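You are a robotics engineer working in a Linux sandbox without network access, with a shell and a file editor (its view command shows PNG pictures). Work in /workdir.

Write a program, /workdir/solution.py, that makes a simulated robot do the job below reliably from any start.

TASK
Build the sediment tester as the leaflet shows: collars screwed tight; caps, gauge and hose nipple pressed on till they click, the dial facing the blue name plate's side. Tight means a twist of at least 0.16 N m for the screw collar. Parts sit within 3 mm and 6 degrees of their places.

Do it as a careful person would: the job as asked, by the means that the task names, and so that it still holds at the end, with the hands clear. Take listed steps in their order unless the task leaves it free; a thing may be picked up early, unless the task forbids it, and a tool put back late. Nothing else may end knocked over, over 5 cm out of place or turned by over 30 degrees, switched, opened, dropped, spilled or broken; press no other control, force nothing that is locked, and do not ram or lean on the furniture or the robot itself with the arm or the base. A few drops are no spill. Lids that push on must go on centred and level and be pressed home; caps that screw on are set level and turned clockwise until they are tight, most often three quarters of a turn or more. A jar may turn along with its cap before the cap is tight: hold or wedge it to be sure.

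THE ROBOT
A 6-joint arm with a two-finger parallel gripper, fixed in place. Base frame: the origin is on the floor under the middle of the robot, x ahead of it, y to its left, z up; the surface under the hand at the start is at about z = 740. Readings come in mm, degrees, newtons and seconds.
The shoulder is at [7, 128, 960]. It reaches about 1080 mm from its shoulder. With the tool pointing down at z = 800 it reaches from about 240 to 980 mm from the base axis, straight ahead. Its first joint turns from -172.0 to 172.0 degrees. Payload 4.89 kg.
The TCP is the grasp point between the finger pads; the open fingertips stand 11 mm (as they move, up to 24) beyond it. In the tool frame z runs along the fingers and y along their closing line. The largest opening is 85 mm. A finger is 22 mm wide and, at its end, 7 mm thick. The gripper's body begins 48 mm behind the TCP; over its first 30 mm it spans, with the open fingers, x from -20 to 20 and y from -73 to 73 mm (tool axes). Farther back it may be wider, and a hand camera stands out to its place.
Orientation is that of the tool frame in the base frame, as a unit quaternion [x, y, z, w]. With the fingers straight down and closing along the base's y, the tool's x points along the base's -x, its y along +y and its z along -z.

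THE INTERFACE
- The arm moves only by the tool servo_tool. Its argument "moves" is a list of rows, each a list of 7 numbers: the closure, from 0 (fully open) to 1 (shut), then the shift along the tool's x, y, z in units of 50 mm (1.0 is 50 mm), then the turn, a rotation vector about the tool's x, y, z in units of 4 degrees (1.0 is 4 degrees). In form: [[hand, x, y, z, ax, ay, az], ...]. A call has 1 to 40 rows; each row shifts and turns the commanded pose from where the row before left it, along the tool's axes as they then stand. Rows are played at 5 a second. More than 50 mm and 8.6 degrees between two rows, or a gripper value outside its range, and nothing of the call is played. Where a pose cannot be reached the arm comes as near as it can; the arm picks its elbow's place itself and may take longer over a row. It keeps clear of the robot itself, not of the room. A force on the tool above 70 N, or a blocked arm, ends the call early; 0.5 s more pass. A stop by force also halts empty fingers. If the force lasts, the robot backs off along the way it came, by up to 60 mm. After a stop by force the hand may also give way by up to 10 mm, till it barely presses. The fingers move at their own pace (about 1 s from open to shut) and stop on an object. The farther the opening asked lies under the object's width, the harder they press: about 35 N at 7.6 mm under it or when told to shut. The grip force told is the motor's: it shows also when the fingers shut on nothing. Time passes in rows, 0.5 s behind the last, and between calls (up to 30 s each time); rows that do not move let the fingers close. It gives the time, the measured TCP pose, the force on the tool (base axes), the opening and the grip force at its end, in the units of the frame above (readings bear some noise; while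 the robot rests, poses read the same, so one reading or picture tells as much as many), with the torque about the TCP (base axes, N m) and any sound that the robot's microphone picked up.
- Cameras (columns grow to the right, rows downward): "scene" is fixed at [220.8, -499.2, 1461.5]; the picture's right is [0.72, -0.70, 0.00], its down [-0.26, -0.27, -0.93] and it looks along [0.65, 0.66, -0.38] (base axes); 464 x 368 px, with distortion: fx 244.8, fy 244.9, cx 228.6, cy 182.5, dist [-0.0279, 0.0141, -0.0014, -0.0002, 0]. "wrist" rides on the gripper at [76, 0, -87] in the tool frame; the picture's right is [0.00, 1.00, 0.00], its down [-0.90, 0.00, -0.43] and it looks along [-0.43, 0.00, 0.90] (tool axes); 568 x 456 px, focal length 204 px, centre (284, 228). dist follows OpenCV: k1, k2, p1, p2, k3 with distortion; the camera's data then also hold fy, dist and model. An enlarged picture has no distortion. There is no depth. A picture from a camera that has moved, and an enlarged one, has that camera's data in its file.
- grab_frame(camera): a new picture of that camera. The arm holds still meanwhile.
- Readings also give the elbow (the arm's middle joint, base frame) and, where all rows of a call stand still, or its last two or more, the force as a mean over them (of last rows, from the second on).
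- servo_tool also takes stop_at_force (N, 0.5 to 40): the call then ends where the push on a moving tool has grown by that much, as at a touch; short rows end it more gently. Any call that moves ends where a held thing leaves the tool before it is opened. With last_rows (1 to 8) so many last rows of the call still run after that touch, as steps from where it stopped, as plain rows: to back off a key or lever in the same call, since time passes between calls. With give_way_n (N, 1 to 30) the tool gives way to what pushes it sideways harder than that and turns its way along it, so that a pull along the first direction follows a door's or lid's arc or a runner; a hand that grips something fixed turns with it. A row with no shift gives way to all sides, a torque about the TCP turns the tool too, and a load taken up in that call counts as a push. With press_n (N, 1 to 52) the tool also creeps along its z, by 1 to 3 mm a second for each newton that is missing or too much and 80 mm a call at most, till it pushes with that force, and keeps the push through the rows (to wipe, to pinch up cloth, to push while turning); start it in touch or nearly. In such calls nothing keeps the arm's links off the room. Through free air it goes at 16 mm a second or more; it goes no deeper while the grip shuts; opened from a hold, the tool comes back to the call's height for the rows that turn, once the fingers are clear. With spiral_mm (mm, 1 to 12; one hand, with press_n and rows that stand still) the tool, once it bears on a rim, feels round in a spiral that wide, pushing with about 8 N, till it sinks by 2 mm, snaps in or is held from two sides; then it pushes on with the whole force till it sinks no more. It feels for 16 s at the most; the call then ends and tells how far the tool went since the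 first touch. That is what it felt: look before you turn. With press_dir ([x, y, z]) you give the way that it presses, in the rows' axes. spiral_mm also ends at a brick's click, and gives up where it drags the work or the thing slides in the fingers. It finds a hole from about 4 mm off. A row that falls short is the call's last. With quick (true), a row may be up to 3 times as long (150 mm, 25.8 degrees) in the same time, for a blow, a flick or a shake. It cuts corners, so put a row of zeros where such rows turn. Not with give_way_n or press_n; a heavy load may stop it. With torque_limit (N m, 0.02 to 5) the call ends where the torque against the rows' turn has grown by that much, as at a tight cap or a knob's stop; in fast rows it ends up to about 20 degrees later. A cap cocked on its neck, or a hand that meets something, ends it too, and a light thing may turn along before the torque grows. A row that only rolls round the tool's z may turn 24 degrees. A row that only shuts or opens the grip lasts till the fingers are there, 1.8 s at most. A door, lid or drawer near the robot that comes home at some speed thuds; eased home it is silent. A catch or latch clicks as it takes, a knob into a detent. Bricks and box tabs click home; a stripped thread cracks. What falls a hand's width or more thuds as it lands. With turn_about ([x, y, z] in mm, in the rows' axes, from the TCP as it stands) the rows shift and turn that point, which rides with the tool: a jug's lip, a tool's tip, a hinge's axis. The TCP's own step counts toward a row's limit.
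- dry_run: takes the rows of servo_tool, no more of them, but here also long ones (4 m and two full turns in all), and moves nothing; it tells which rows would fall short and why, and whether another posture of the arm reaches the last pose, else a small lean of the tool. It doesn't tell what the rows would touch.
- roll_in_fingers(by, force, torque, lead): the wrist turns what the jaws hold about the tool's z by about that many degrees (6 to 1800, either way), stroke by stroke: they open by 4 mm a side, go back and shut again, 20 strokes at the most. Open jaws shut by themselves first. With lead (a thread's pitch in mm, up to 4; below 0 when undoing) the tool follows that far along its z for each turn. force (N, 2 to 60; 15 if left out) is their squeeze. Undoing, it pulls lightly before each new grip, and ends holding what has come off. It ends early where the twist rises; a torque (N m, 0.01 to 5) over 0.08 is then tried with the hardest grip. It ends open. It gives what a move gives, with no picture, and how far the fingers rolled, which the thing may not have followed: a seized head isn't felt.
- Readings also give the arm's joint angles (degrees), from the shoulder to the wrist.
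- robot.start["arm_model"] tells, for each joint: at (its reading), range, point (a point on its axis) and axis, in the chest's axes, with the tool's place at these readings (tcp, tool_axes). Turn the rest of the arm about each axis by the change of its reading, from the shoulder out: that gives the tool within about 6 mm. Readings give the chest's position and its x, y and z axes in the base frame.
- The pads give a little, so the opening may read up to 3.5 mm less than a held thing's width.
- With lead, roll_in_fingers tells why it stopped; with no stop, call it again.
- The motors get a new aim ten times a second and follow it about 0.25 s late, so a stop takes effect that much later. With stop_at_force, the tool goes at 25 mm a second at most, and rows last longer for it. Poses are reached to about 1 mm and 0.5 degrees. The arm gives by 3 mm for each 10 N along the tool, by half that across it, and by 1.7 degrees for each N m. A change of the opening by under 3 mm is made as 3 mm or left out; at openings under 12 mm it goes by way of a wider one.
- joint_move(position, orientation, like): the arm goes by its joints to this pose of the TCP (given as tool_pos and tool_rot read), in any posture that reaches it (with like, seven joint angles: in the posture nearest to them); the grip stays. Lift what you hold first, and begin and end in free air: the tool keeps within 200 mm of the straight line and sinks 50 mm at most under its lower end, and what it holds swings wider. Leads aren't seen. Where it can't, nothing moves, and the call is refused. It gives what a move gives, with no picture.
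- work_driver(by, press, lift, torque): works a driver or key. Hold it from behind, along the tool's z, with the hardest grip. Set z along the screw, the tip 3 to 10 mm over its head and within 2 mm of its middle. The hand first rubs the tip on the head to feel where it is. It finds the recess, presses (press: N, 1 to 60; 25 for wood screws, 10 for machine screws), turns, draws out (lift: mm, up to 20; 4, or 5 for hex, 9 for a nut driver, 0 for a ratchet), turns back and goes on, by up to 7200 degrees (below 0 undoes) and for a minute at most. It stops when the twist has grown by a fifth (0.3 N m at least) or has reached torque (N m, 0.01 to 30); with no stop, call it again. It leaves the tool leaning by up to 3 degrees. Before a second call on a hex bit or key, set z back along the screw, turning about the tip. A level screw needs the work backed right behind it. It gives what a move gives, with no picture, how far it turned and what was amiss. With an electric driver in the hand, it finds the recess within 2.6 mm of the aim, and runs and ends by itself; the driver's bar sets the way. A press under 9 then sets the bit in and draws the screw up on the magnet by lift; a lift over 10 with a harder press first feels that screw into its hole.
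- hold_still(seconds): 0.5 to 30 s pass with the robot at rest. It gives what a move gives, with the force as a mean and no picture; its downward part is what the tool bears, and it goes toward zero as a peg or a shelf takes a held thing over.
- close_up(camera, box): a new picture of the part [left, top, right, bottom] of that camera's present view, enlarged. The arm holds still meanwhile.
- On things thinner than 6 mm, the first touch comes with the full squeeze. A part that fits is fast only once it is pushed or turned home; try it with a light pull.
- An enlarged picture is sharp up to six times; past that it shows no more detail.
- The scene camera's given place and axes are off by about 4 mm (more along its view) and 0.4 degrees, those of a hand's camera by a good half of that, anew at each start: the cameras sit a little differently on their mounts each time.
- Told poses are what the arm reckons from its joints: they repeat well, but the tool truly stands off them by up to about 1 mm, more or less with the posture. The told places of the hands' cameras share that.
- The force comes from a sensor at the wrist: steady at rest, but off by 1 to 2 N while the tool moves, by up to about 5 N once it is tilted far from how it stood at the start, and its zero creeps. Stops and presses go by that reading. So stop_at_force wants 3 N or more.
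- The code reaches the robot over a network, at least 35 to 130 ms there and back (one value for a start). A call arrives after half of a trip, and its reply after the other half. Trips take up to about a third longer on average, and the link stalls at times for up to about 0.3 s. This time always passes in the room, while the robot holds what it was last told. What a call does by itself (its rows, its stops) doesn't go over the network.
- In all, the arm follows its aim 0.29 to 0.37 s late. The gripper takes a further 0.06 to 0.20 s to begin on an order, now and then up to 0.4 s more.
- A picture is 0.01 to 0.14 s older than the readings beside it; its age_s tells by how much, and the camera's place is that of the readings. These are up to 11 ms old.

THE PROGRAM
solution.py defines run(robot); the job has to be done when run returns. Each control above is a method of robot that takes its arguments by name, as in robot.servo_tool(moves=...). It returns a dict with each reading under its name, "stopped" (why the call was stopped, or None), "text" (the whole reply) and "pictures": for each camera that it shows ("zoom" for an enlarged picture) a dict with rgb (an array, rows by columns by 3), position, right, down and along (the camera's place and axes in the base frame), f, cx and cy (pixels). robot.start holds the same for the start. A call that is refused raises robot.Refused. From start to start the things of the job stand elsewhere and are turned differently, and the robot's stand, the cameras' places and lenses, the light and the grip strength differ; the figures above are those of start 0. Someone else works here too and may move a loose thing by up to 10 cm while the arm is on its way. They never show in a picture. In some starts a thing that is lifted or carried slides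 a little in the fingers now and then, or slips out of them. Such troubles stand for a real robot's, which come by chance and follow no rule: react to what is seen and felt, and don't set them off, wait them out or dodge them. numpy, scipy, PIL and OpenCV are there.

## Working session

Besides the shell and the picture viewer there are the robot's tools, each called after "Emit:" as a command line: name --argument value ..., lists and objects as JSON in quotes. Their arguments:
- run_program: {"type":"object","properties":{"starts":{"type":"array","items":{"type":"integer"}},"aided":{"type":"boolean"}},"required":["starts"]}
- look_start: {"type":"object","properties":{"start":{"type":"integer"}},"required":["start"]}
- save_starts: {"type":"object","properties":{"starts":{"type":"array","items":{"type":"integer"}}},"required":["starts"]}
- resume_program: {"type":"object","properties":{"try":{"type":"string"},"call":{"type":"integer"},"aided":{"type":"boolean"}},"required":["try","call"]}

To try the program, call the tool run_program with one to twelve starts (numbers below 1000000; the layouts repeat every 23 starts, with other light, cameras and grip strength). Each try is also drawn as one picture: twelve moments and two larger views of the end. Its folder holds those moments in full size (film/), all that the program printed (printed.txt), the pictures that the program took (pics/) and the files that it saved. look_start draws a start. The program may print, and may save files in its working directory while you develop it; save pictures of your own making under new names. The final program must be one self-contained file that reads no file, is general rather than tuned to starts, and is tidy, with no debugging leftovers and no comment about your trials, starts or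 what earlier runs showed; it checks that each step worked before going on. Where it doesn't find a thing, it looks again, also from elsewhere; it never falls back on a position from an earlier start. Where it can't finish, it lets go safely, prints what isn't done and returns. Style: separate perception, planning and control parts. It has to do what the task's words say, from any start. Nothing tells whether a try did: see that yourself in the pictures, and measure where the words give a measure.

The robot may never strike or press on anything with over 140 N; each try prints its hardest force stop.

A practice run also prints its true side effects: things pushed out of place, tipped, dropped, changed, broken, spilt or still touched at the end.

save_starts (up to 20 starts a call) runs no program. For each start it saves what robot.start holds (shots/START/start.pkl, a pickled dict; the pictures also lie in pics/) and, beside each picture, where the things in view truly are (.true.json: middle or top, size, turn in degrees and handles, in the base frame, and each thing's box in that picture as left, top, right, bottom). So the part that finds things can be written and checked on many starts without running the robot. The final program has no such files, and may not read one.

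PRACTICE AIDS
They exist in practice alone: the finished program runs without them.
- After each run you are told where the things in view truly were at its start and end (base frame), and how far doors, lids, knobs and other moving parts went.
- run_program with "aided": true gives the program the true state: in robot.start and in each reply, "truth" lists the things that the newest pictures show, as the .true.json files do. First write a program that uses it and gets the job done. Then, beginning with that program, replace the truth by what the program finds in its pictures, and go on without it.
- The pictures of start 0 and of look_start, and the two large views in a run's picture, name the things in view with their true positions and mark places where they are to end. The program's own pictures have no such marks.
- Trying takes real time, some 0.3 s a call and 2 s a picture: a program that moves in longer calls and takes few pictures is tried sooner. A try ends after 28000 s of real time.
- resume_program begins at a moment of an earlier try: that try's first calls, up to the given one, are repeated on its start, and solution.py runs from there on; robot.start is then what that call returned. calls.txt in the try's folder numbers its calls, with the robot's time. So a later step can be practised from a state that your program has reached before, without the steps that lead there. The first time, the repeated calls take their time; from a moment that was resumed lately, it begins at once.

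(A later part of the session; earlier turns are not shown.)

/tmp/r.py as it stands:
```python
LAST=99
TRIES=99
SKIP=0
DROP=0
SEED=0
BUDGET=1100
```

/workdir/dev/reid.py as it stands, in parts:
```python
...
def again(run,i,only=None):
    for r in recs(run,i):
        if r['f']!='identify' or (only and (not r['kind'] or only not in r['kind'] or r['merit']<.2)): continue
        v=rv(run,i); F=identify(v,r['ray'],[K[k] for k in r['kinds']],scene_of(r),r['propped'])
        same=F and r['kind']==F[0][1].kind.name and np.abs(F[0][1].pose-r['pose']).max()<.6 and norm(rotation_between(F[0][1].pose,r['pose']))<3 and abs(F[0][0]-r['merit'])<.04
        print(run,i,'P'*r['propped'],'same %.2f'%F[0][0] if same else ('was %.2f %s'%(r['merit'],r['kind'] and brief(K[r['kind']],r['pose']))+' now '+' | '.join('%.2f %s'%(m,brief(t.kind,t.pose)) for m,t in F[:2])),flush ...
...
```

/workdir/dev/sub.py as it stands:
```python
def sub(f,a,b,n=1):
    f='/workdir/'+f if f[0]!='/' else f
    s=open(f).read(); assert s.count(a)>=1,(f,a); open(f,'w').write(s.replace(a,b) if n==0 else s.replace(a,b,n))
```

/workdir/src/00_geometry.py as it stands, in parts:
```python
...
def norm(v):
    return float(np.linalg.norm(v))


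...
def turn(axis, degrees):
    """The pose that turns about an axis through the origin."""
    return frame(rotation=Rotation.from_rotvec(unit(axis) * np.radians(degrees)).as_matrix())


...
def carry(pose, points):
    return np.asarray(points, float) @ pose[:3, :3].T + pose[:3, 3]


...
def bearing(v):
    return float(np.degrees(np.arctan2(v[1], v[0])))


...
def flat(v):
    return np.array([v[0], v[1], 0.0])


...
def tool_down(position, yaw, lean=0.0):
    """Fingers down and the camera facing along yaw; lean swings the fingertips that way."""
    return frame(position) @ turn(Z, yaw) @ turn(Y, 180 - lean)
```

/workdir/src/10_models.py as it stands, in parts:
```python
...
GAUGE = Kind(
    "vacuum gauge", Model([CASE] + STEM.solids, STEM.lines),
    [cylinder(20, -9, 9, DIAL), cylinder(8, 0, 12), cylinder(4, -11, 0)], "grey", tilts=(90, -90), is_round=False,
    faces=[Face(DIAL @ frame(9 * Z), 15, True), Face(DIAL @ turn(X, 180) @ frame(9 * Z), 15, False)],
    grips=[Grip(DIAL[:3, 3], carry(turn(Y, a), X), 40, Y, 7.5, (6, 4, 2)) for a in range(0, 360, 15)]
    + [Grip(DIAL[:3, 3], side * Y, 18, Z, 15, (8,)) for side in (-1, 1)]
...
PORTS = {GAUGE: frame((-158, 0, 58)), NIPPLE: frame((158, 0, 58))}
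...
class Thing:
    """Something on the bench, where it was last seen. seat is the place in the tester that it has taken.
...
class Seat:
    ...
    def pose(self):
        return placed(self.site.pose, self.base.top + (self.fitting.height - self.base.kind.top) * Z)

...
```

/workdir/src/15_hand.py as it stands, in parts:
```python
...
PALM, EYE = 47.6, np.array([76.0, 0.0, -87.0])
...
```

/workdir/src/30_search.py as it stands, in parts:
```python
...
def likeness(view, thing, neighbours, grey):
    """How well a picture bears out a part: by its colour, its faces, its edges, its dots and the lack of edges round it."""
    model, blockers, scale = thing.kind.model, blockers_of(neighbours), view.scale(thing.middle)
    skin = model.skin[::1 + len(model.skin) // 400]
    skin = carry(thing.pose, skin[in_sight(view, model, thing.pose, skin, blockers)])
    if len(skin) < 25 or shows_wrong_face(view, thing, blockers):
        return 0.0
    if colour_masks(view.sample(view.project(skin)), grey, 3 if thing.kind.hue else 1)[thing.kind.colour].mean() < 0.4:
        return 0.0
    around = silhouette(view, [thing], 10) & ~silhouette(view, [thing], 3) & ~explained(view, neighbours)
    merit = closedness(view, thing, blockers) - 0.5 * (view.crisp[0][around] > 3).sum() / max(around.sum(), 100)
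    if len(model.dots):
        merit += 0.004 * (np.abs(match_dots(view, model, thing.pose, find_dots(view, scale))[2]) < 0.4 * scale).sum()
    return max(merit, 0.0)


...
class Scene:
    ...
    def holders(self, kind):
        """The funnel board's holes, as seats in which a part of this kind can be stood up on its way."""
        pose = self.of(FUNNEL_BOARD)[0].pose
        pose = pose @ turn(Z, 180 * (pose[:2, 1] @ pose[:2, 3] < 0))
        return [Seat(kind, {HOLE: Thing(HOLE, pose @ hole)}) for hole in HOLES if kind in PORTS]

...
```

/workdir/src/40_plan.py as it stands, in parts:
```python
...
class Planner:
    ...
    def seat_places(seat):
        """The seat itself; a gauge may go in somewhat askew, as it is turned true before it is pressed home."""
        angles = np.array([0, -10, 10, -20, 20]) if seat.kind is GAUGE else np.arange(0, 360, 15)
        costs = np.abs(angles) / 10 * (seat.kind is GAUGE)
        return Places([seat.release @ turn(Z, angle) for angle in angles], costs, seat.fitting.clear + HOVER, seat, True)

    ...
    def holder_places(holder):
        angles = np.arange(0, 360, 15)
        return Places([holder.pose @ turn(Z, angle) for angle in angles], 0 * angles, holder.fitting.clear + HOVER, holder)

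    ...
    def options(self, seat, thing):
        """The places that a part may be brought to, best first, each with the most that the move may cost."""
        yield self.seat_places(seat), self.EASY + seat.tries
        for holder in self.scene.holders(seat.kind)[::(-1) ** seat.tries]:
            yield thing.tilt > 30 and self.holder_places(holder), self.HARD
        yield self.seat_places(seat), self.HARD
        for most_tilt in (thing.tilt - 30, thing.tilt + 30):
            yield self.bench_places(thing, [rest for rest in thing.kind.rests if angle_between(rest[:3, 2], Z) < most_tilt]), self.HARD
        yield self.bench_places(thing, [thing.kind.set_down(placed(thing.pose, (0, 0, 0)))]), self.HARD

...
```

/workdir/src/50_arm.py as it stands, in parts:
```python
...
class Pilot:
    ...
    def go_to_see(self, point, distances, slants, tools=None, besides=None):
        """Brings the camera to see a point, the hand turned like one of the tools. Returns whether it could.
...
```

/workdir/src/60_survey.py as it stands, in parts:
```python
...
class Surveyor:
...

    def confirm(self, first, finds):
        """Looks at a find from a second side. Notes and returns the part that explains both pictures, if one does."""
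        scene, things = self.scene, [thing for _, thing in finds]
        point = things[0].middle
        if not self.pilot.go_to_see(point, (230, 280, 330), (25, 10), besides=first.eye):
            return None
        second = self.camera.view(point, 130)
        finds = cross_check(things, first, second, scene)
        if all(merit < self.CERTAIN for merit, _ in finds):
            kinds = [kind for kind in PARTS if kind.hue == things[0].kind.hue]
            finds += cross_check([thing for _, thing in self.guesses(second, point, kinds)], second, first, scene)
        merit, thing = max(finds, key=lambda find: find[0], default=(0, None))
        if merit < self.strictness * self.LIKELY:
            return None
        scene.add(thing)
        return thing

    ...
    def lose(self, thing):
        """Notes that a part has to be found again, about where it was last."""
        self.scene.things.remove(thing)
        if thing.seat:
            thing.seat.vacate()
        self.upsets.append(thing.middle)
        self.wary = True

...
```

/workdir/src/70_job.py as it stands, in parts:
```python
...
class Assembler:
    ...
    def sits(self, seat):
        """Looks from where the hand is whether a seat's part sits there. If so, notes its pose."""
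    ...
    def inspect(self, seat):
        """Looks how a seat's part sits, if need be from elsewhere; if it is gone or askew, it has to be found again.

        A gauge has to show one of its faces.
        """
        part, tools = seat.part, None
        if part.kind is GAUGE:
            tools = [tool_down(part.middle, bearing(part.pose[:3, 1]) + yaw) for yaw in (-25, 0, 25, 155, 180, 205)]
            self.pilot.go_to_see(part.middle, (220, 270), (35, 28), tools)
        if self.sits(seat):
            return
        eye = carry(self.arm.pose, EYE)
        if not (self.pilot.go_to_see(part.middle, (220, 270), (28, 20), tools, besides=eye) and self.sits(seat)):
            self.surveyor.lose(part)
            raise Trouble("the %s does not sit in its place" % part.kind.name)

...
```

```bash
cd /workdir && python3 - <<'E'
import sys; sys.path.insert(0,'dev')
from sub import sub
S='src/60_survey.py'; J='src/70_job.py'
sub('src/30_search.py','''    """How well a picture bears out a part: by its colour, its faces, its edges, its dots and the lack of edges round it."""
''','''    """How well a picture bears out a part: by its colour, its faces, its edges, its dots and the lack of edges round it.

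    Less is asked of a gauge that stands upright, as its black case has few edges from above.
    """
''')
sub('src/30_search.py','''    return max(merit, 0.0)
''','''    return max(merit, 0.0) * (1.6 if thing.kind is GAUGE and thing.tilt < 6 else 1)
''')
sub(S,'''    def confirm(self, first, finds):
        """Looks at a find from a second side. Notes and returns the part that explains both pictures, if one does."""
        scene, things = self.scene, [thing for _, thing in finds]
        point = things[0].middle
        if not self.pilot.go_to_see(point, (230, 280, 330), (25, 10), besides=first.eye):
            return None
''','''    def go_aside(self, thing, besides=None):
        """Brings the camera to see a part aslant, and a gauge on edge by one of its faces. Returns whether it could."""
        point, pilot = thing.middle, self.pilot
        if thing.kind is GAUGE and abs(thing.pose[2, 1]) < 0.7:
            tools = [tool_down(point, bearing(thing.pose[:3, 1]) + yaw) for yaw in (-25, 0, 25, 155, 180, 205)]
            if pilot.go_to_see(point, (220, 270), (35, 28), tools, besides):
                return True
        return pilot.go_to_see(point, (230, 280, 330), (25, 10), besides=besides)

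    def confirm(self, first, finds):
        """Looks at a find from a second side. Notes and returns the part that explains both pictures, if one does."""
        scene, things = self.scene, [thing for _, thing in finds]
        things += [Thing(GAUGE, thing.pose @ turn(Z, 180), thing.propped) for thing in things if thing.kind is GAUGE]
        point = things[0].middle
        if not self.go_aside(things[0], first.eye):
            return None
''')
sub(J,'''        """Looks how a seat's part sits, if need be from elsewhere; if it is gone or askew, it has to be found again.

        A gauge has to show one of its faces.
        """
        part, tools = seat.part, None
        if part.kind is GAUGE:
            tools = [tool_down(part.middle, bearing(part.pose[:3, 1]) + yaw) for yaw in (-25, 0, 25, 155, 180, 205)]
            self.pilot.go_to_see(part.middle, (220, 270), (35, 28), tools)
        if self.sits(seat):
            return
        eye = carry(self.arm.pose, EYE)
        if not (self.pilot.go_to_see(part.middle, (220, 270), (28, 20), tools, besides=eye) and self.sits(seat)):
            self.surveyor.lose(part)
''','''        """Looks how a seat's part sits, if need be from elsewhere too; if it is gone or askew, it has to be found again."""
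        surveyor, part = self.surveyor, seat.part
        if part.kind is GAUGE:
            surveyor.go_aside(part)
        if not (self.sits(seat) or surveyor.go_aside(part, carry(self.arm.pose, EYE)) and self.sits(seat)):
            surveyor.lose(part)
''')
sub('src/40_plan.py','''        yield self.seat_places(seat), self.EASY + seat.tries
        for holder in self.scene.holders(seat.kind)[::(-1) ** seat.tries]:
            yield thing.tilt > 30 and self.holder_places(holder), self.HARD
''','''        hides_port = seat.kind in PORTS and norm(flat(thing.middle - seat.pose[:3, 3])) < 10
        yield not hides_port and self.seat_places(seat), self.EASY + seat.tries
        for holder in self.scene.holders(seat.kind)[::(-1) ** seat.tries]:
            yield (hides_port or thing.tilt > 30) and self.holder_places(holder), self.HARD
''')
E
ls runs/054_start164/s15*; sed -n 178,200p dev/debug.py
```

```text
runs/054_start164/s15.pkl
runs/054_start164/s1502.pkl
runs/054_start164/s1503.pkl
runs/054_start164/s1504.pkl
runs/054_start164/s1510.pkl
runs/054_start164/s1516.pkl
        def prepare(a):
            sc = a.scene; sc.bench, sc.grey, sc.bare = d['bench'], d['grey'], d['bare'].astype(float)
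            sc.things = [Thing(KINDS[n], p) for n, p, _ in d['things']]
            a.scene.seats = seats_on(sc.of(MANIFOLD)[0]); a.arm.aim, a.arm.closure = d['aim'], d['closure']
            for s, p in zip(a.scene.seats, d['sites']): next(iter(s.stack.values())).pose = p
            for t, (_, _, i) in zip(sc.things, d['things']):
                if i is not None: a.scene.seats[i].fill(t)
            for s in sc.seats: s.done = s.part is not None
            for s, done in zip(sc.seats, d.get('done', ())): s.done = done
            for t, f in zip(sc.things, d.get('flags', ())): t.propped, t.trusted = f
            for s in sc.seats:
                items = sorted(s.stack.items(), key=lambda kv: ([BOSS, PORT] + list(FITTINGS)).index(kv[0])); s.stack.clear(); s.stack.update(items)
            a.surveyor.upsets, a.surveyor.wary, a.planner.tried = d.get('upsets', []), d.get('wary', False), d.get('tried', [])
            a.surveyor.blanks = [(View(cv2.imdecode(j, 1), pose, f, *c, tool), p) for j, pose, f, c, tool, p in d.get('blanks', ())]
        Assembler.prepare = prepare
    try: _run(spy)
    except Exception as e: print(e if 'for development' in str(e) else traceback.format_exc()[-900:])
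    print('views', _views[0], 'real %.0f cpu %.0f' % (time.time() - t0, time.process_time()))
```

```bash
cd /workdir && ls && wc -l src/* && cat build.sh && cat dev/mk.py
```

```text
__pycache__
bench
build.sh
dev
log.txt
pics
runs
shots
solution.py
src
start0
   108 src/00_geometry.py
   391 src/10_models.py
    35 src/15_hand.py
   253 src/20_fit.py
   516 src/30_search.py
   341 src/40_plan.py
   200 src/50_arm.py
   269 src/60_survey.py
   428 src/70_job.py
  2541 total
#!/bin/bash
cd /workdir; cat src/*.py "$@" > solution.py; python3 -m py_compile solution.py
"""mk.py [RUN FIRST] [last=N]: builds a dev solution.py, resuming from a saved seat"""
import sys,glob,base64,pickle,subprocess
a=[x for x in sys.argv[1:] if '=' not in x]; o=dict(x.split('=') for x in sys.argv[1:] if '=' in x)
t='LAST=%s\nTRIES=%s\nSKIP=%s\nDROP=%s\nSEED=%s\nBUDGET=%s\n'%(o.get('last',99),o.get('tries',99),o.get('skip',0),o.get('drop',0),o.get('seed',0),o.get('budget',400))
if a:
    d=glob.glob('/workdir/runs/%s*'%a[0])[0]; raw=open(d+'/s%s.pkl'%a[1].zfill(2),'rb').read()
    t+='STATE=%r\n'%base64.b64encode(raw); print('resume',d,'call',pickle.loads(raw)['calls'])
open('/tmp/r.py','w').write(t+(open(o['extra']).read() if 'extra' in o else ''))
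subprocess.run(['/workdir/build.sh','dev/debug.py','/tmp/r.py'])
```

```bash
cd /workdir && cat src/60_survey.py
```

```text
# =============================================================================
# The job
# =============================================================================

class Surveyor:
    """Takes the camera round the bench and keeps the scene up to date.

    clutter are spots that turned out to be nothing, upsets the points where parts were lost, gaps those where
    a part did not show from the hand. Once it is wary, parts may lie in any pose, and each find is checked
    from two sides. Each vain search makes it less strict.
    """

    HEIGHT, LOW, FIELD = 415.0, 340.0, 640.0
    HINTED, PLAIN = 0.35, 0.44
    FAINT, DOUBTFUL, LIKELY, CERTAIN = 0.15, 0.25, 0.3, 0.55

    def __init__(self, pilot):
        self.pilot, self.camera, self.scene = pilot, pilot.camera, pilot.scene
        self.clutter, self.upsets, self.gaps, self.blanks = [], [], [], []
        self.wary, self.strictness = False, 1.0

    def overview(self, point, height=HEIGHT):
        """A picture of the bench around a point, or None where the arm cannot get."""
        point = np.array([point[0], point[1], self.scene.bench])
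        tools = [tool_down(point, bearing(point - self.pilot.linkage.base) + yaw) for yaw in (-15, 0, 15)]
        for slant in (10, 18, 26, 34):
            if self.pilot.go_to_see(point, [height / np.cos(np.radians(slant))], [slant], tools):
                return self.camera.view(point, self.FIELD * height / self.HEIGHT)
        return None

    def find_fixtures(self):
        """Sweeps over the bench, from the middle outward, till both boards and the manifold are found."""
        base, scene = self.pilot.linkage.base, self.scene
        scene.things = []
        for radius, swing in itertools.product((700, 520), (0, 22, 44, -22, 66, -44, 88)):
            view = self.overview(base + radius * heading(swing))
            for guess in find_fixtures(view, scene, self.HINTED) if view else []:
                view = self.overview(guess.middle)
                for thing in find_fixtures(view, scene, self.PLAIN) if view else []:
                    if norm(thing.middle - guess.middle) < 50:
                        if not scene.things or thing.kind is FUNNEL_BOARD:
                            self.camera.error = self.camera.error @ depth_error(view, thing)
                        scene.grey = bench_grey(view) if not scene.things or thing.kind is MANIFOLD else scene.grey
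                        scene.add(thing)
            if not scene.missing(FIXTURES):
                return
        raise Trouble("cannot find the " + " or the ".join(kind.name for kind in scene.missing(FIXTURES)))

    def check_fixture(self, view, fixture):
        """Notes where a board or the manifold stands now."""
        (found, merit), pose = find_fixture(view, fixture.kind, self.scene), fixture.pose
        if merit > self.PLAIN:
            pose = max((found.pose @ turn(Z, yaw) for yaw in range(0, 360, 90)), key=lambda way: way[:3, 0] @ fixture.pose[:3, 0])
            if norm((pose - fixture.pose)[:2] * [120, 0, 0, 1]) > 6:
                self.scene.move_fixture(fixture, pose)
        if not self.scene.seats or fixture.kind in BOARDS:
            level = placed(pose, [*pose[:2, 3], self.scene.bench])
            fixture.pose = fit_model([view], fixture.kind.model, level, LEVEL_FIT, reach=6).pose

    def next_spot(self, view, hue, tried, changed=False):
        """The most promising point of an overview for an unknown part of this hue; or None."""
        best, best_merit = None, 0.0
        for merit, pixel, spot_hue in find_spots(view, self.scene, changed):
            point = view.at_height(pixel, self.scene.bench + 20)
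            merit *= 0.4 ** sum(norm(point - other) < 20 for other in self.clutter)
            if (spot_hue == hue and merit > best_merit and norm(pixel - view.size / 2) < 0.45 * view.size[1]
                    and all(norm(point - other) > 15 for other in tried)):
                best, best_merit = point, merit
        return best

    def guesses(self, view, point, kinds):
        """The missing parts of these kinds that a close picture may show about a point; as (merit, thing), best first."""
        ray, kinds = (view.eye, point - view.eye), self.scene.missing(kinds)
        finds = [find for propped in range(1 + self.wary) for find in identify(view, ray, kinds, self.scene, bool(propped))]
        finds.sort(key=lambda find: -find[0])
        return [find for find in finds if find[0] > max(self.strictness * self.DOUBTFUL, 0.6 * finds[0][0])]

    def leaves_doubt(self, finds):
        (merit, thing), *others = finds
        crowded = any(norm(other.middle - thing.middle) < 35 for other in self.scene.of(*PARTS))
        return merit < self.CERTAIN or thing.kind is GAUGE or crowded or any(other > 0.8 * merit for other, _ in others)

    def go_aside(self, thing, besides=None):
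        """Brings the camera to see a part aslant, and a gauge on edge by one of its faces. Returns whether it could."""
        point, pilot = thing.middle, self.pilot
        if thing.kind is GAUGE and abs(thing.pose[2, 1]) < 0.7:
            tools = [tool_down(point, bearing(thing.pose[:3, 1]) + yaw) for yaw in (-25, 0, 25, 155, 180, 205)]
            if pilot.go_to_see(point, (220, 270), (35, 28), tools, besides):
                return True
        return pilot.go_to_see(point, (230, 280, 330), (25, 10), besides=besides)

    def confirm(self, first, finds):
        """Looks at a find from a second side. Notes and returns the part that explains both pictures, if one does."""
        scene, things = self.scene, [thing for _, thing in finds]
        things += [Thing(GAUGE, thing.pose @ turn(Z, 180), thing.propped) for thing in things if thing.kind is GAUGE]
        point = things[0].middle
        if not self.go_aside(things[0], first.eye):
            return None
        second = self.camera.view(point, 130)
        finds = cross_check(things, first, second, scene)
        if all(merit < self.CERTAIN for merit, _ in finds):
            kinds = [kind for kind in PARTS if kind.hue == things[0].kind.hue]
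            finds += cross_check([thing for _, thing in self.guesses(second, point, kinds)], second, first, scene)
        merit, thing = max(finds, key=lambda find: find[0], default=(0, None))
        if merit < self.strictness * self.LIKELY:
            return None
        scene.add(thing)
        return thing

    def search(self, view, changed=False):
        """Enlarges the spots of an overview one by one, then checks the finds that leave a doubt."""
        scene, doubtful = self.scene, []
        for hue in (*HUES, None):
            kinds, tried, misses = [kind for kind in PARTS if kind.hue == hue], [], 0
            while scene.missing(kinds) and misses < (2 if hue else 4):
                point = self.next_spot(view, hue, tried, changed)
                if point is None:
                    break
                tried.append(point)
                close_view = self.camera.view(point, 130)
                finds = self.guesses(close_view, point, kinds)
                if not finds:
                    self.clutter.append(point)
                    misses += 1
                elif self.wary or self.leaves_doubt(finds):
                    scene.things.append(finds[0][1])
                    doubtful.append((point, close_view, finds))
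                else:
                    scene.add(finds[0][1])
        scene.bare = np.vstack([scene.bare, find_bare_bench(view, scene)])
        for point, close_view, finds in doubtful:
            scene.things.remove(finds[0][1])
            if not self.confirm(close_view, finds):
                self.clutter.append(point)

    def scan(self, point, height=HEIGHT):
        """Looks around a point: at a fixture that stands there, and for missing parts."""
        view = self.overview(point, height)
        if view is not None:
            for fixture in self.scene.of(*FIXTURES):
                if norm(fixture.pose[:2, 3] - point[:2]) < 20:
                    self.check_fixture(view, fixture)
            self.search(view)

    def photograph_manifold(self):
        """Takes pictures of the bare manifold from both sides, against which a part that falls on it will show."""
        manifold, self.blanks = self.scene.of(MANIFOLD)[0], []
        for side in (-90, 90):
            tools = [tool_down(manifold.middle, bearing(manifold.pose[:3, 0]) + side + swing) for swing in (-15, 0, 15)]
            if self.pilot.go_to_see(manifold.middle, [self.HEIGHT], (16, 22), tools):
                self.blanks.append((self.camera.view(manifold.middle, 520), manifold.pose))

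    def scan_manifold(self):
        manifold = self.scene.of(MANIFOLD)[0]
        for blank, pose in self.blanks:
            motion = manifold.pose @ inverse(pose)
            if self.scene.missing() and self.pilot.reach(motion @ blank.tool):
                view = self.camera.view(manifold.middle, 520)
                self.search(view, changes(view, blank, motion, self.scene.bench + 20))

    def study(self, point):
        """Looks closely for a missing part at a point, or on whatever lies below it."""
        scene = self.scene
        point = np.array([*point[:2], 10 + max(height for height, _ in scene.tops((point, -Z), scene.things))])
        if self.pilot.go_to_see(point, (230, 280, 330), (0, 12, 24)):
            view = self.camera.view(point, 130)
            finds = self.guesses(view, point, PARTS)
            thing = finds and self.confirm(view, finds)
            if thing:
                thing.trusted = any(norm(flat(thing.middle - gap)) < 3 for gap in self.gaps)

    def find_perched_pad(self, point):
        """A pad that lies in its place on the board, near a point; or None."""
        scene, view, tried = self.scene, self.overview(point), []
        for _ in range(8 if view else 0):
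            tried.append(self.next_spot(view, None, tried))
            if tried[-1] is None:
                break
            for merit, thing in self.guesses(self.camera.view(tried[-1], 130), tried[-1], [PAD, SUPPORT])[:1]:
                if merit > self.LIKELY and thing.kind is PAD and scene.is_perched(thing):
                    return thing
        return None

    def calibrate(self):
        """Finds the error of the camera's told pose, and the bench's height, from views all round a pad."""
        pilot, scene = self.pilot, self.scene
        for attempt in range(5):
            pad = self.find_perched_pad(scene.of(PAD_BOARD)[0].middle + 30 * attempt * heading(120 * attempt))
            if pad is None:
                continue
            outward, views = bearing(pad.middle - pilot.linkage.base), []
            for yaw, lean, slant in ((0, 25, 28), (0, -25, 25), (-90, 0, 0), (-90, 0, 36), (0, 0, 0), (80, 0, 36), (80, 0, 0)):
                tools = [tool_down(pad.middle, outward + yaw + swing, lean) for swing in (-15, 0, 15)]
                if pilot.go_to_see(pad.middle, [175], [slant], tools):
                    views.append(self.camera.view(pad.middle, 65))
            error, pose, misfit = camera_error(views, PAD.model, pad.pose)
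            bench = pose[2, 3] - PAD.perch - BOARD_TOP
            if misfit < 1.5 and abs(bench - scene.bench) < 6:
                self.camera.error, scene.bench = self.camera.error @ error, bench
                return
        raise Trouble("cannot calibrate the camera on a pad")

    def find_parts(self, kinds=PARTS):
        """Looks over the boards and the manifold, then in ever wider rings, till no part of these kinds is missing."""
        scene = self.scene
        if self.wary:
            self.check_loose_parts()
        for reach, height in ((0, self.HEIGHT), (150, self.LOW), (280, self.HEIGHT)):
            for kind, side in itertools.product(FIXTURES, (0, 90, 180, 270) if reach else (0,)):
                if scene.missing(kinds):
                    self.scan(carry(scene.of(kind)[0].pose, reach * heading(side)), height)
            if self.wary and not reach:
                self.scan_manifold()
        self.strictness = 0.8 * self.strictness if scene.missing(kinds) and self.wary else 1.0
        self.wary |= bool(scene.missing(kinds))

    def sight(self, thing):
        """Looks from where the hand is whether a loose part still lies about there, and notes its pose."""
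        scene, view = self.scene, self.camera.view(thing.middle, 130)
        neighbours = scene.near(thing.middle, [thing])
        spread = np.minimum(freedom(thing), (4, 4, 0.5, 1.5, 1.5, 2 if thing.propped else 8))
        found = Thing(thing.kind, refit(view, thing, neighbours, 5, spread))
        if likeness(view, found, neighbours, scene.grey) > self.LIKELY:
            thing.pose = found.pose
        elif not thing.trusted:
            self.gaps.append(thing.middle)
            self.lose(thing)
            raise Trouble("it is no longer where it was")

    def check_loose_parts(self):
        """Looks whether the other loose parts still lie where they did; one that fell may have knocked them away."""
        for thing in self.scene.loose(*PARTS):
            if self.pilot.go_to_see(thing.middle, (230, 280, 330), (10, 25)):
                with contextlib.suppress(Trouble):
                    self.sight(thing)

    def lose(self, thing):
        """Notes that a part has to be found again, about where it was last."""
        self.scene.things.remove(thing)
        if thing.seat:
            thing.seat.vacate()
        self.upsets.append(thing.middle)
        self.wary = True

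    def find_again(self):
        """Looks for lost parts where they were lost, then all round there."""
        scene = self.scene
        while self.upsets:
            point = self.upsets.pop()
            nearest = scene.fixture_at(point)
            steps = [(self.study, point), (self.scan, nearest.middle), (self.scan, point, self.LOW)]
            if nearest.kind is MANIFOLD:
                steps += [(self.scan_manifold,)] + [(self.study, seat.pose[:3, 3]) for seat in scene.seats if seat.kind is SUPPORT]
            steps += [(self.scan, point + 130 * heading(side), self.LOW) for side in (0, 120, 240)]
            known = len(scene.of(*PARTS))
            for step, *arguments in steps:
                if scene.missing() and len(scene.of(*PARTS)) == known:
                    step(*arguments)
        scene.note_seated()

    def survey(self):
        self.find_fixtures()
        self.calibrate()
        self.scan(self.scene.of(MANIFOLD)[0].middle)
        self.photograph_manifold()
        self.scene.seats = seats_on(self.scene.of(MANIFOLD)[0])
        self.find_parts()
```

```bash
cd /workdir && cat src/70_job.py
```

```text
SQUEEZE = 14.0


class Handler:
    """Takes parts up and sets them down."""

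    SEEN, BORNE_OUT, SLACK = 0.25, 0.35, 4.0

    def __init__(self, pilot, planner, surveyor):
        self.pilot, self.planner, self.surveyor = pilot, planner, surveyor
        self.arm, self.camera, self.scene = pilot.arm, pilot.camera, pilot.scene
        self.transfer = None

    def approach(self, tool):
        """Brings the fingers in along their own line, feeling for anything in the way."""
        self.pilot.move([backed(tool, 35), backed(tool, 7)], step=5, rest=0, stop_at_force=7)
        self.pilot.move([tool], step=2, stop_at_force=5)

    def withdraw(self, opening):
        self.arm.grip(opening)
        self.pilot.carried = None
        self.pilot.move([backed(self.arm.aim, 12), backed(self.arm.aim)], step=13, rest=2)

    def nip(self, thing, width):
        """Catches a flat pad with the fingers' corners on the top that it lies on. Returns its pose in the tool frame."""
        arm = self.arm
        for under in (2, 2.6, 1.5) * 2:
            arm.grip(width + 4.5)
            arm.touch(-7 * Z, 3, step=0.6)
            arm.grip(width - under)
            held = inverse(arm.pose) @ thing.pose
            arm.follow([shifted(arm.aim, 4 * Z)], step=1)
            if arm.squeeze > 1.5:
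                break
        return held

    def take(self, transfer):
        """Takes a part up as planned. Returns False if it lies otherwise than the plan supposed."""
        pilot, arm, thing, width = self.pilot, self.arm, transfer.thing, transfer.grip.width
        planned, thing.pose = transfer.take.tool, transfer.take.tool @ transfer.held
        self.planner.tried.append(planned)
        pilot.go(backed(planned), transfer.take.opening)
        self.surveyor.sight(thing)
        tool = thing.pose @ inverse(transfer.held)
        gap = pilot.room(thing).clearance([tool], transfer.take.opening)[0]
        if norm(tool[:3, 3] - planned[:3, 3]) > 4 or norm(rotation_between(tool, planned)) > 6 or gap < 0.3:
            self.planner.tried.pop()
            return False
        self.approach(tool)
        if isinstance(transfer.grip, Nip):
            pilot.held = self.nip(thing, width)
        else:
            arm.grip(width - (3 if thing.kind is PAD else SQUEEZE))
            pilot.held = inverse(arm.pose) @ thing.pose
        if not arm.holds or abs(arm.opening + 1 - width) > 4:
            self.surveyor.lose(thing)
            raise Trouble("the fingers do not close on it")
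        pilot.carried, self.transfer = thing, transfer
        thing.propped = thing.trusted = arm.clicked = False
        pilot.move([shifted(arm.aim, LIFT * Z)], step=7, rest=0)
        return True

    def fit_base(self, seat, views, reach):
        """The pose of what a seat's part goes onto, and how well the first of the views bears it out."""
        base = seat.base
        company = [thing for thing in seat.stack.values() if thing is not base and base.kind is SUPPORT]
        neighbours = self.scene.near(base.top, [base, *company, self.pilot.carried, *self.scene.of(*FIXTURES)])
        return find_standing(views, base, blockers_of(neighbours), reach, 2.0 if seat.kind is COLLAR else 0.5, company)

    def look_at_base(self, seat, tool):
        """Fixes the pose of what a seat's part goes onto, if possible with the hand turned as tool is. Returns the view."""
        base, site = seat.base, seat.site
        for tools in ([tool], None):
            if self.pilot.go_to_see(base.top, (160, 200, 250), (20, 8), tools):
                view = self.camera.view(base.top, 75)
                pose, merit = self.fit_base(seat, [view], 6)
                if merit > self.BORNE_OUT:
                    base.pose = pose
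                    if seat.kind is COLLAR and norm(pose[:2, 3] - site.pose[:2, 3]) > 1.5:
                        site.pose = placed(site.pose, [*pose[:2, 3], site.pose[2, 3]])
                    return view
        if base.seat and base is list(seat.stack.values())[-1]:
            self.surveyor.lose(base)
        self.surveyor.scan(self.scene.fixture_at(base.top).middle)
        raise Trouble("cannot make out the %s" % base.kind.name)

    def hover(self, goal, base_view):
        """Brings the held part over its goal and looks how it lies in the fingers. Returns the goal as it then is."""
        pilot, places, kind = self.pilot, self.transfer.places, self.pilot.carried.kind
        seat = places.seat
        for _ in range(4):
            goal = placed(goal, seat.release[:3, 3]) if seat else goal
            pilot.go(shifted(goal @ inverse(pilot.held), places.rise * Z))
            view = self.camera.view(carry(self.arm.pose @ pilot.held, kind.model.middle) - 10 * Z, kind.model.span + 45)
            before, (held, merit) = pilot.held, find_in_hand(view, kind, pilot.held)
            pilot.held = held if merit > self.SEEN else before
            if norm(pilot.held[:3, 3] - before[:3, 3]) < 3 and norm(rotation_between(pilot.held, before)) < 4:
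                if seat:
                    view.hiders = [(kind.model, view.tool @ pilot.held)]
                    seat.base.pose = self.fit_base(seat, [base_view, view], 1)[0]
                return placed(goal, seat.release[:3, 3]) if seat else goal
            stop = plan_leave(pilot.room(), pilot.held, self.transfer.grip.width, places)
            if stop is None:
                break
            goal, self.transfer.leave = stop.tool @ pilot.held, stop
        raise Trouble("it has slid too far in the fingers")

    def height_over(self, goal):
        return carry(self.arm.pose, self.pilot.held[:3, 3])[2] - goal[2, 3]

    def lower(self, goal, entry, drift):
        """Lets the held part down by feel, drifting sideways. Returns whether it came to rest at about its goal.

        A stem that stops short feels round for its hole.
        """
        pilot, arm, seat = self.pilot, self.arm, self.transfer.places.seat
        above = shifted(goal, (entry + 2) * Z) @ inverse(pilot.held)
        touched = not arm.follow([above], step=5, rest=0, stop_at_force=7)
        if not touched:
            arm.settle(above, pilot.held[:3, 3])
            touched = arm.touch(drift - (entry + 11) * Z)
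        pilot.check_hold()
        if not touched:
            self.scene.bare = self.scene.bare[np.linalg.norm(self.scene.bare - goal[:3, 3], axis=1) > 90]
            raise Trouble("there is nothing under it")
        height = self.height_over(goal)
        if height < self.SLACK or not seat or seat.kind not in STEMMED:
            return height < self.SLACK
        touched_at = arm.position
        arm.feel_down()
        pilot.check_hold()
        sunk = -self.SLACK < self.height_over(goal) < max(self.SLACK, height - 0.7 * entry)
        if not sunk or norm(flat(arm.position - touched_at)) > 4.3:
            return False
        pilot.held = inverse(arm.pose) @ placed(arm.pose @ pilot.held, seat.pose[:3, 3])
        return True

    def leave(self, base_view):
        """Sets the held part down as planned and lets go. A funnel has one go, as a miss may drag the pad under it."""
        pilot, arm, transfer = self.pilot, self.arm, self.transfer
        thing, seat, goal = transfer.thing, transfer.places.seat, transfer.leave.tool @ transfer.held
        for attempt in range(1 if thing.kind is FUNNEL else 5):
            goal = self.hover(goal, base_view)
            aim = shifted(goal, 0.1 * (attempt + 5) * (attempt > 1) * heading(137 * attempt))
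            drift = flat(seat.site.pose[:3, 3] - goal[:3, 3]) if seat and seat.kind is COLLAR else np.zeros(3)
            if self.lower(aim, seat.fitting.entry if seat else 4, drift):
                thing.pose = arm.pose @ pilot.held
                if thing.kind is PAD:
                    arm.grip(transfer.grip.width + 1.5)
                return self.withdraw(transfer.leave.opening)
            height = (goal @ inverse(pilot.held))[2, 3] + transfer.places.rise
            pilot.move([placed(arm.aim, [*arm.aim[:2, 3], height])], step=8, rest=0)
        raise Trouble("it does not go down into its place")

    def move(self, transfer):
        """Carries out a transfer. Returns False if it has to be planned anew."""
        seat = transfer.places.seat
        base_view = seat and self.look_at_base(seat, transfer.leave.tool)
        if not self.take(transfer):
            return False
        self.leave(base_view)
        return True

    def put_back(self):
        """Sets the held part down where it was taken."""
        pilot, arm, thing, home = self.pilot, self.arm, self.pilot.carried, self.transfer.take
        arm.follow([shifted(arm.aim, LIFT * Z)], step=7)
        pilot.check_hold()
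        pilot.go(shifted(home.tool, LIFT * Z))
        arm.touch(-(LIFT + 2) * Z)
        thing.pose = arm.pose @ pilot.held
        self.surveyor.lose(thing)
        self.withdraw(home.opening)

    def free_hand(self):
        """After a step has failed: puts back a part that is still held, or notes that it has slipped; and backs away."""
        pilot, arm, thing = self.pilot, self.arm, self.pilot.carried
        arm.rest(1.0)
        if thing is not None and arm.holds:
            return self.put_back()
        if thing is not None:
            thing.pose, pilot.carried = arm.pose @ pilot.held, None
            self.surveyor.lose(thing)
        if arm.holds:
            arm.grip(arm.opening + 8)
        room = pilot.room()
        if room.clearance([arm.aim], arm.opening)[0] < 20 or thing is not None:
            ways = [backed(arm.aim), shifted(arm.aim, STAND_OFF * Z)]
            gaps = room.clearance([blend(arm.aim, way, 0.3) for way in ways], arm.opening)
            arm.follow([ways[int(np.argmax(gaps))]], step=13, stop_at_force=15)


class Assembler:
    """Fills the seats one after another, checking each step and trying again where one fails."""

    TRIES = 16

    def __init__(self, robot):
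        self.scene = Scene()
        self.pilot = Pilot(robot, self.scene)
        self.arm, self.camera = self.pilot.arm, self.pilot.camera
        self.surveyor, self.planner = Surveyor(self.pilot), Planner(self.scene, self.pilot.linkage)
        self.handler = Handler(self.pilot, self.planner, self.surveyor)
        self.troubled = False

    def sits(self, seat):
        """Looks from where the hand is whether a seat's part sits there. If so, notes its pose."""
        scene, part = self.scene, seat.part
        view, neighbours = self.camera.view(part.middle, part.kind.model.span + 35), scene.near(part.middle, [part])
        blockers = blockers_of([thing for thing in neighbours if thing.kind is not MANIFOLD])
        reach, sway = (7, 0.7) if part.kind is PAD else (3, 2.0)
        found = Thing(part.kind, find_standing([view], part, blockers, reach, sway)[0])
        seen = likeness(view, found, neighbours, scene.grey) > Surveyor.FAINT and seat.holds(found)
        part.pose = found.pose if seen else part.pose
        return seen

    def inspect(self, seat):
        """Looks how a seat's part sits, if need be from elsewhere too; if it is gone or askew, it has to be found again."""
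        surveyor, part = self.surveyor, seat.part
        if part.kind is GAUGE:
            surveyor.go_aside(part)
        if not (self.sits(seat) or surveyor.go_aside(part, carry(self.arm.pose, EYE)) and self.sits(seat)):
            surveyor.lose(part)
            raise Trouble("the %s does not sit in its place" % part.kind.name)

    def move_part(self, seat):
        """Moves a loose part into the seat, or else to where it can be taken better."""
        transfer = self.planner.next_transfer(seat)
        if transfer is None:
            for thing in self.scene.loose(seat.kind):
                self.surveyor.lose(thing)
            raise Trouble("none lies where it can be taken")
        if not self.handler.move(transfer):
            return
        if transfer.places.final:
            seat.fill(transfer.thing)
            if seat.kind is PAD:
                seat.part.pose = seat.pose
            self.inspect(seat)
        elif not transfer.places.seat:
            self.surveyor.lose(transfer.thing)

    def upright_tool(self, thing, point, opening, yaws=range(0, 360, 15)):
        """The handiest tool pose that has the fingertips straight down at a point on a fitted part."""
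        tools = np.array([tool_down(point + fingertip(opening) * Z, yaw) for yaw in yaws])
        stop = best_stop(self.pilot.room(thing), tools, stop_costs(self.pilot.linkage, tools, STAND_OFF), opening, LIFT, 25)
        if stop is None:
            raise Trouble("there is no room for the hand")
        return stop.tool

    def centre_pad(self, seat):
        """Draws a pad that lies on its support's rim into the recess, with a light touch of the shut fingers."""
        pilot, arm, pad = self.pilot, self.arm, seat.part
        for attempt in range(4):
            miss = flat(seat.pose[:3, 3] - pad.pose[:3, 3])
            if norm(miss) < 1.0 + 0.3 * attempt:
                return
            tool = self.upright_tool(pad, pad.top + 5 * Z, 0)
            pilot.go(backed(tool, 20), 0)
            pilot.move([tool], step=6)
            arm.touch(-9 * Z, 3, step=0.6)
            arm.follow([shifted(arm.aim, miss + 0.3 * unit(miss))], step=0.5)
            pilot.move([backed(arm.aim, 4), backed(arm.aim, 70)], step=13, rest=2)
            self.inspect(seat)
        raise Trouble("the pad does not come to the middle")

    def check_pad(self, pad):
        """Before the funnel covers it, looks whether a pad has been pushed aside since, and draws it back."""
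        if self.pilot.go_to_see(pad.middle, (160, 200, 250), (20, 8)):
            self.inspect(pad.seat)
            self.centre_pad(pad.seat)

    def tighten(self, seat):
        """Screws a collar down stroke by stroke, then by small steps till the twist shows that it is tight."""
        pilot, arm, collar = self.pilot, self.arm, seat.part
        width, opening = 55.5, 63.0
        axis = seat.site.pose[:2, 3]
        for stroke in range(7):
            tool = tool_down([*axis, collar.top[2] - 5.5 + fingertip(width)], 0)
            tool = pilot.linkage.rolled(tool, -150)
            if stroke:
                roll = pilot.linkage.roll(arm.aim)
                pilot.move([pilot.linkage.rolled(tool, angle) for angle in np.linspace(roll, -150, 5)], swing=7.5)
            else:
                pilot.go(backed(tool), opening)
                self.handler.approach(tool)
            arm.grip(width - SQUEEZE)
            if not arm.holds:
                raise Trouble("the fingers miss the collar")
            height, running = arm.position[2], True
            while running and pilot.linkage.roll(arm.pose) < 100:
                running = arm.follow([arm.aim @ turn(Z, 60)], swing=8, press_n=5, torque_limit=0.25)
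            while not running and arm.twist < 0.28 and pilot.linkage.roll(arm.pose) < 160:
                arm.follow([arm.aim @ turn(Z, 3)], swing=3)
            twist = arm.twist
            collar.pose = shifted(collar.pose, (arm.position[2] - height) * Z)
            arm.grip(opening)
            arm.aim = arm.pose.copy()
            if twist >= 0.28:
                pilot.move([backed(arm.aim, 70)], step=13, rest=2)
                self.inspect(seat)
                if collar.pose[2, 3] > seat.pose[2, 3] - 4:
                    raise Trouble("it binds before it is down")
                seat.base.pose = placed(seat.site.pose, [*axis, seat.base.pose[2, 3]])
                return
        raise Trouble("it does not get tight")

    def turn_true(self, seat):
        """Takes the gauge by its faces and turns it in its port till the dial faces the name plate's side."""
        pilot, arm, gauge = self.pilot, self.arm, seat.part
        yaw = bearing(gauge.pose[:3, 0])
        tool = self.upright_tool(gauge, carry(gauge.pose, 27 * Z), 18, [yaw, yaw + 180])
        pilot.go(backed(tool), 30)
        self.handler.approach(tool)
        arm.grip(18 - SQUEEZE)
        if not arm.holds:
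            raise Trouble("the fingers miss the gauge")
        upright = with_axis(gauge.pose[:3, 3], Z, gauge.pose[:3, 0])
        gauge.pose = placed(seat.pose, [*seat.pose[:2, 3], gauge.pose[2, 3]])
        arm.follow([gauge.pose @ inverse(upright) @ tool], swing=3, stop_at_force=20)
        self.handler.withdraw(30)

    def press_home(self, seat):
        """Pushes a part down with the shut fingers till it clicks, or till a harder push shows that it is home already."""
        pilot, arm, part = self.pilot, self.arm, seat.part
        top = np.array([*part.top[:2], seat.pose[2, 3] + part.kind.top])
        yaws = bearing(seat.pose[:3, 0]) + np.arange(0, 360, 180 if part.kind is GAUGE else 15)
        tool = self.upright_tool(part, top, 0, yaws)
        pilot.go(backed(tool, 25), 0)
        for force in (26, 38):
            pilot.move([backed(tool, 7)], step=6)
            arm.touch(-30 * Z, force)
            pilot.move([backed(tool, 4)], step=4)
            arm.touch(-9 * Z, 3, step=0.6)
            proud = arm.position[2] - tool[2, 3]
            if proud < -3:
                self.surveyor.lose(part)
                raise Trouble("the fingers do not meet it")
            if arm.clicked or (force > 30 and proud < 0.7):
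                arm.clicked = False
                pilot.move([backed(tool)], step=13, rest=2)
                part.pose = placed(part.pose, seat.pose[:3, 3])
                return self.inspect(seat)
        raise Trouble("it does not click")

    def fasten(self, seat):
        if seat.kind is PAD:
            self.centre_pad(seat)
        if seat.kind is COLLAR:
            self.tighten(seat)
        if seat.kind is GAUGE:
            self.turn_true(seat)
        if seat.kind in PUSH_FITS:
            self.press_home(seat)
        if seat.kind is GAUGE and angle_between(seat.part.pose[:3, 0], seat.pose[:3, 0]) > 4:
            raise Trouble("its dial looks to the side")

    def fill(self, seat):
        """One more go at a seat."""
        self.surveyor.find_again()
        if seat.part is None and not self.scene.loose(seat.kind):
            self.surveyor.find_parts([seat.kind])
            self.scene.note_seated()
            if seat.part is None and not self.scene.loose(seat.kind):
                seat.tries += self.TRIES // 3
                raise Trouble("cannot find one")
        if seat.part is None:
            if seat.kind is FUNNEL and not self.scene.missing([FUNNEL]):
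                self.check_pad(seat.stack[PAD])
            self.move_part(seat)
        if seat.part is not None:
            self.fasten(seat)
            seat.done = True

    def rise(self):
        """Takes the hand straight up, well clear of everything."""
        top = placed(self.arm.aim, [*self.arm.position[:2], self.scene.bench + 330])
        self.arm.follow([self.pilot.linkage.within_reach(top)], step=25)

    def prepare(self):
        self.rise()
        self.surveyor.survey()

    def attempt(self, name, step, *arguments):
        """Does a step, first getting the hand free if the last one has failed."""
        try:
            if self.troubled:
                self.handler.free_hand()
            self.troubled = False
            step(*arguments)
        except (Trouble, self.arm.robot.Refused) as trouble:
            print("%s: %s" % (name, trouble))
            self.troubled = True

    def build(self):
        """Works through the seats till all are filled or one of them fails again and again."""
        for _ in range(3):
            if not self.scene.seats:
                self.attempt("survey", self.prepare)
        while self.scene.open_seats and self.scene.open_seats[0].tries < self.TRIES:
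            seat = self.scene.open_seats[0]
            seat.tries += 1
            self.attempt(seat.kind.name, self.fill, seat)

    def review(self):
        """A last look at each part that was pressed on; one that is not seen in its place counts as not fitted."""
        for seat in self.scene.seats[::-1]:
            part = seat.part
            if seat.done and seat.kind in PUSH_FITS and self.pilot.go_to_see(part.middle, (300, 360), (10, 20)):
                seat.done = find_standing([self.camera.view(part.middle, 110)], part, (), 5, 2.0)[1] > Surveyor.FAINT

    def finish(self):
        """Looks the tester over, and leaves the hand empty and clear of it."""
        self.attempt("last look", self.review)
        self.attempt("backing away", self.rise)
        if self.arm.holds:
            self.arm.grip(self.arm.opening + 12)


def run(robot):
    assembler = Assembler(robot)
    assembler.build()
    assembler.finish()
    scene = assembler.scene
    left = [seat.kind.name for seat in scene.open_seats] if scene.seats else [kind.name for kind in PARTS]
    print("Not fitted: %s." % ", ".join(left) if left else "The tester is built.")
```

```bash
cd /workdir && ls runs/054_start164* | head -50; python3 dev/mk.py 054_start164 1503 budget=600
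```

```text
calls.txt
end.pkl
film
film.png
log.txt
pics
printed.txt
s00.pkl
s01.pkl
s02.pkl
s03.pkl
s04.pkl
s05.pkl
s06.pkl
s07.pkl
s08.pkl
s09.pkl
s10.pkl
s11.pkl
s12.pkl
s1202.pkl
s1203.pkl
s13.pkl
s14.pkl
s15.pkl
s1502.pkl
s1503.pkl
s1504.pkl
s1510.pkl
s1516.pkl
solution.py
v
resume /workdir/runs/054_start164 call 562
```

Emit:
resume_program --try "054_start164" --call 562

```text
start 164: the program ran to its end; ended at 1342 s after 113 calls; force stops 0; side effects: none; picture: runs/055_start164/film.png
truly, at the start (base frame, mm): tester manifold middle [732.0, 296.0, 780.0], turned -109.0 degrees; pad support middle [421.0, 741.0, 752.0], turned -179.0 degrees; cotton pad middle [377.0, 561.0, 771.0], turned -45.0 degrees; filter funnel middle [924.0, 217.0, 797.0], turned -45.0 degrees; pad support middle [527.0, 615.0, 758.0], turned -45.0 degrees; cotton pad middle [425.0, 513.0, 771.0], turned -45.0 degrees; filter funnel middle [984.0, 157.0, 797.0], turned -45.0 degrees; pad support middle [575.0, 567.0, 758.0], turned -45.0 degrees; cotton pad middle [473.0, 465.0, 771.0], turned -45.0 degrees; filter funnel middle [1044.0, 97.0, 797.0], turned -45.0 degrees; screw collar middle [873.0, 166.0, 774.0], turned -45.0 degrees; dust cap middle [428.0, 612.0, 766.0], turned -45.0 degrees; screw collar middle [933.0, 106.0, 774.0], turned -45.0 degrees; dust cap middle [476.0, 564.0, 766.0], turned -45.0 degrees; screw collar middle [993.0, 46.0, 774.0], turned -45.0 degrees; dust cap middle [524.0, 516.0, 766.0], turned -45.0 degrees
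truly, at the end (base frame, mm): tester manifold middle [732.0, 295.0, 780.0], turned -109.0 degrees; filter funnel middle [733.0, 295.0, 863.0], turned -18.0 degrees; filter funnel middle [761.0, 380.0, 863.0], turned 74.0 degrees; filter funnel middle [704.0, 210.0, 863.0], turned -121.0 degrees; screw collar middle [732.0, 295.0, 825.0], turned -90.0 degrees; dust cap middle [704.0, 210.0, 899.0], turned -79.0 degrees; screw collar middle [761.0, 381.0, 826.0], turned -16.0 degrees; dust cap middle [761.0, 380.0, 899.0], turned -64.0 degrees; screw collar middle [703.0, 210.0, 825.0], turned 14.0 degrees; dust cap middle [733.0, 295.0, 899.0], turned -76.0 degrees; vacuum gauge middle [783.0, 445.0, 818.0], turned -109.0 degrees; hose nipple middle [681.0, 146.0, 810.0], turned -141.0 degrees; leaflet middle [866.0, 583.0, 873.0], turned -46.0 degrees; funnel board middle [933.0, 106.0, 750.0], turned -45.0 degrees
#675 The tester is built.
#675 views 158 real 311 cpu 20
```

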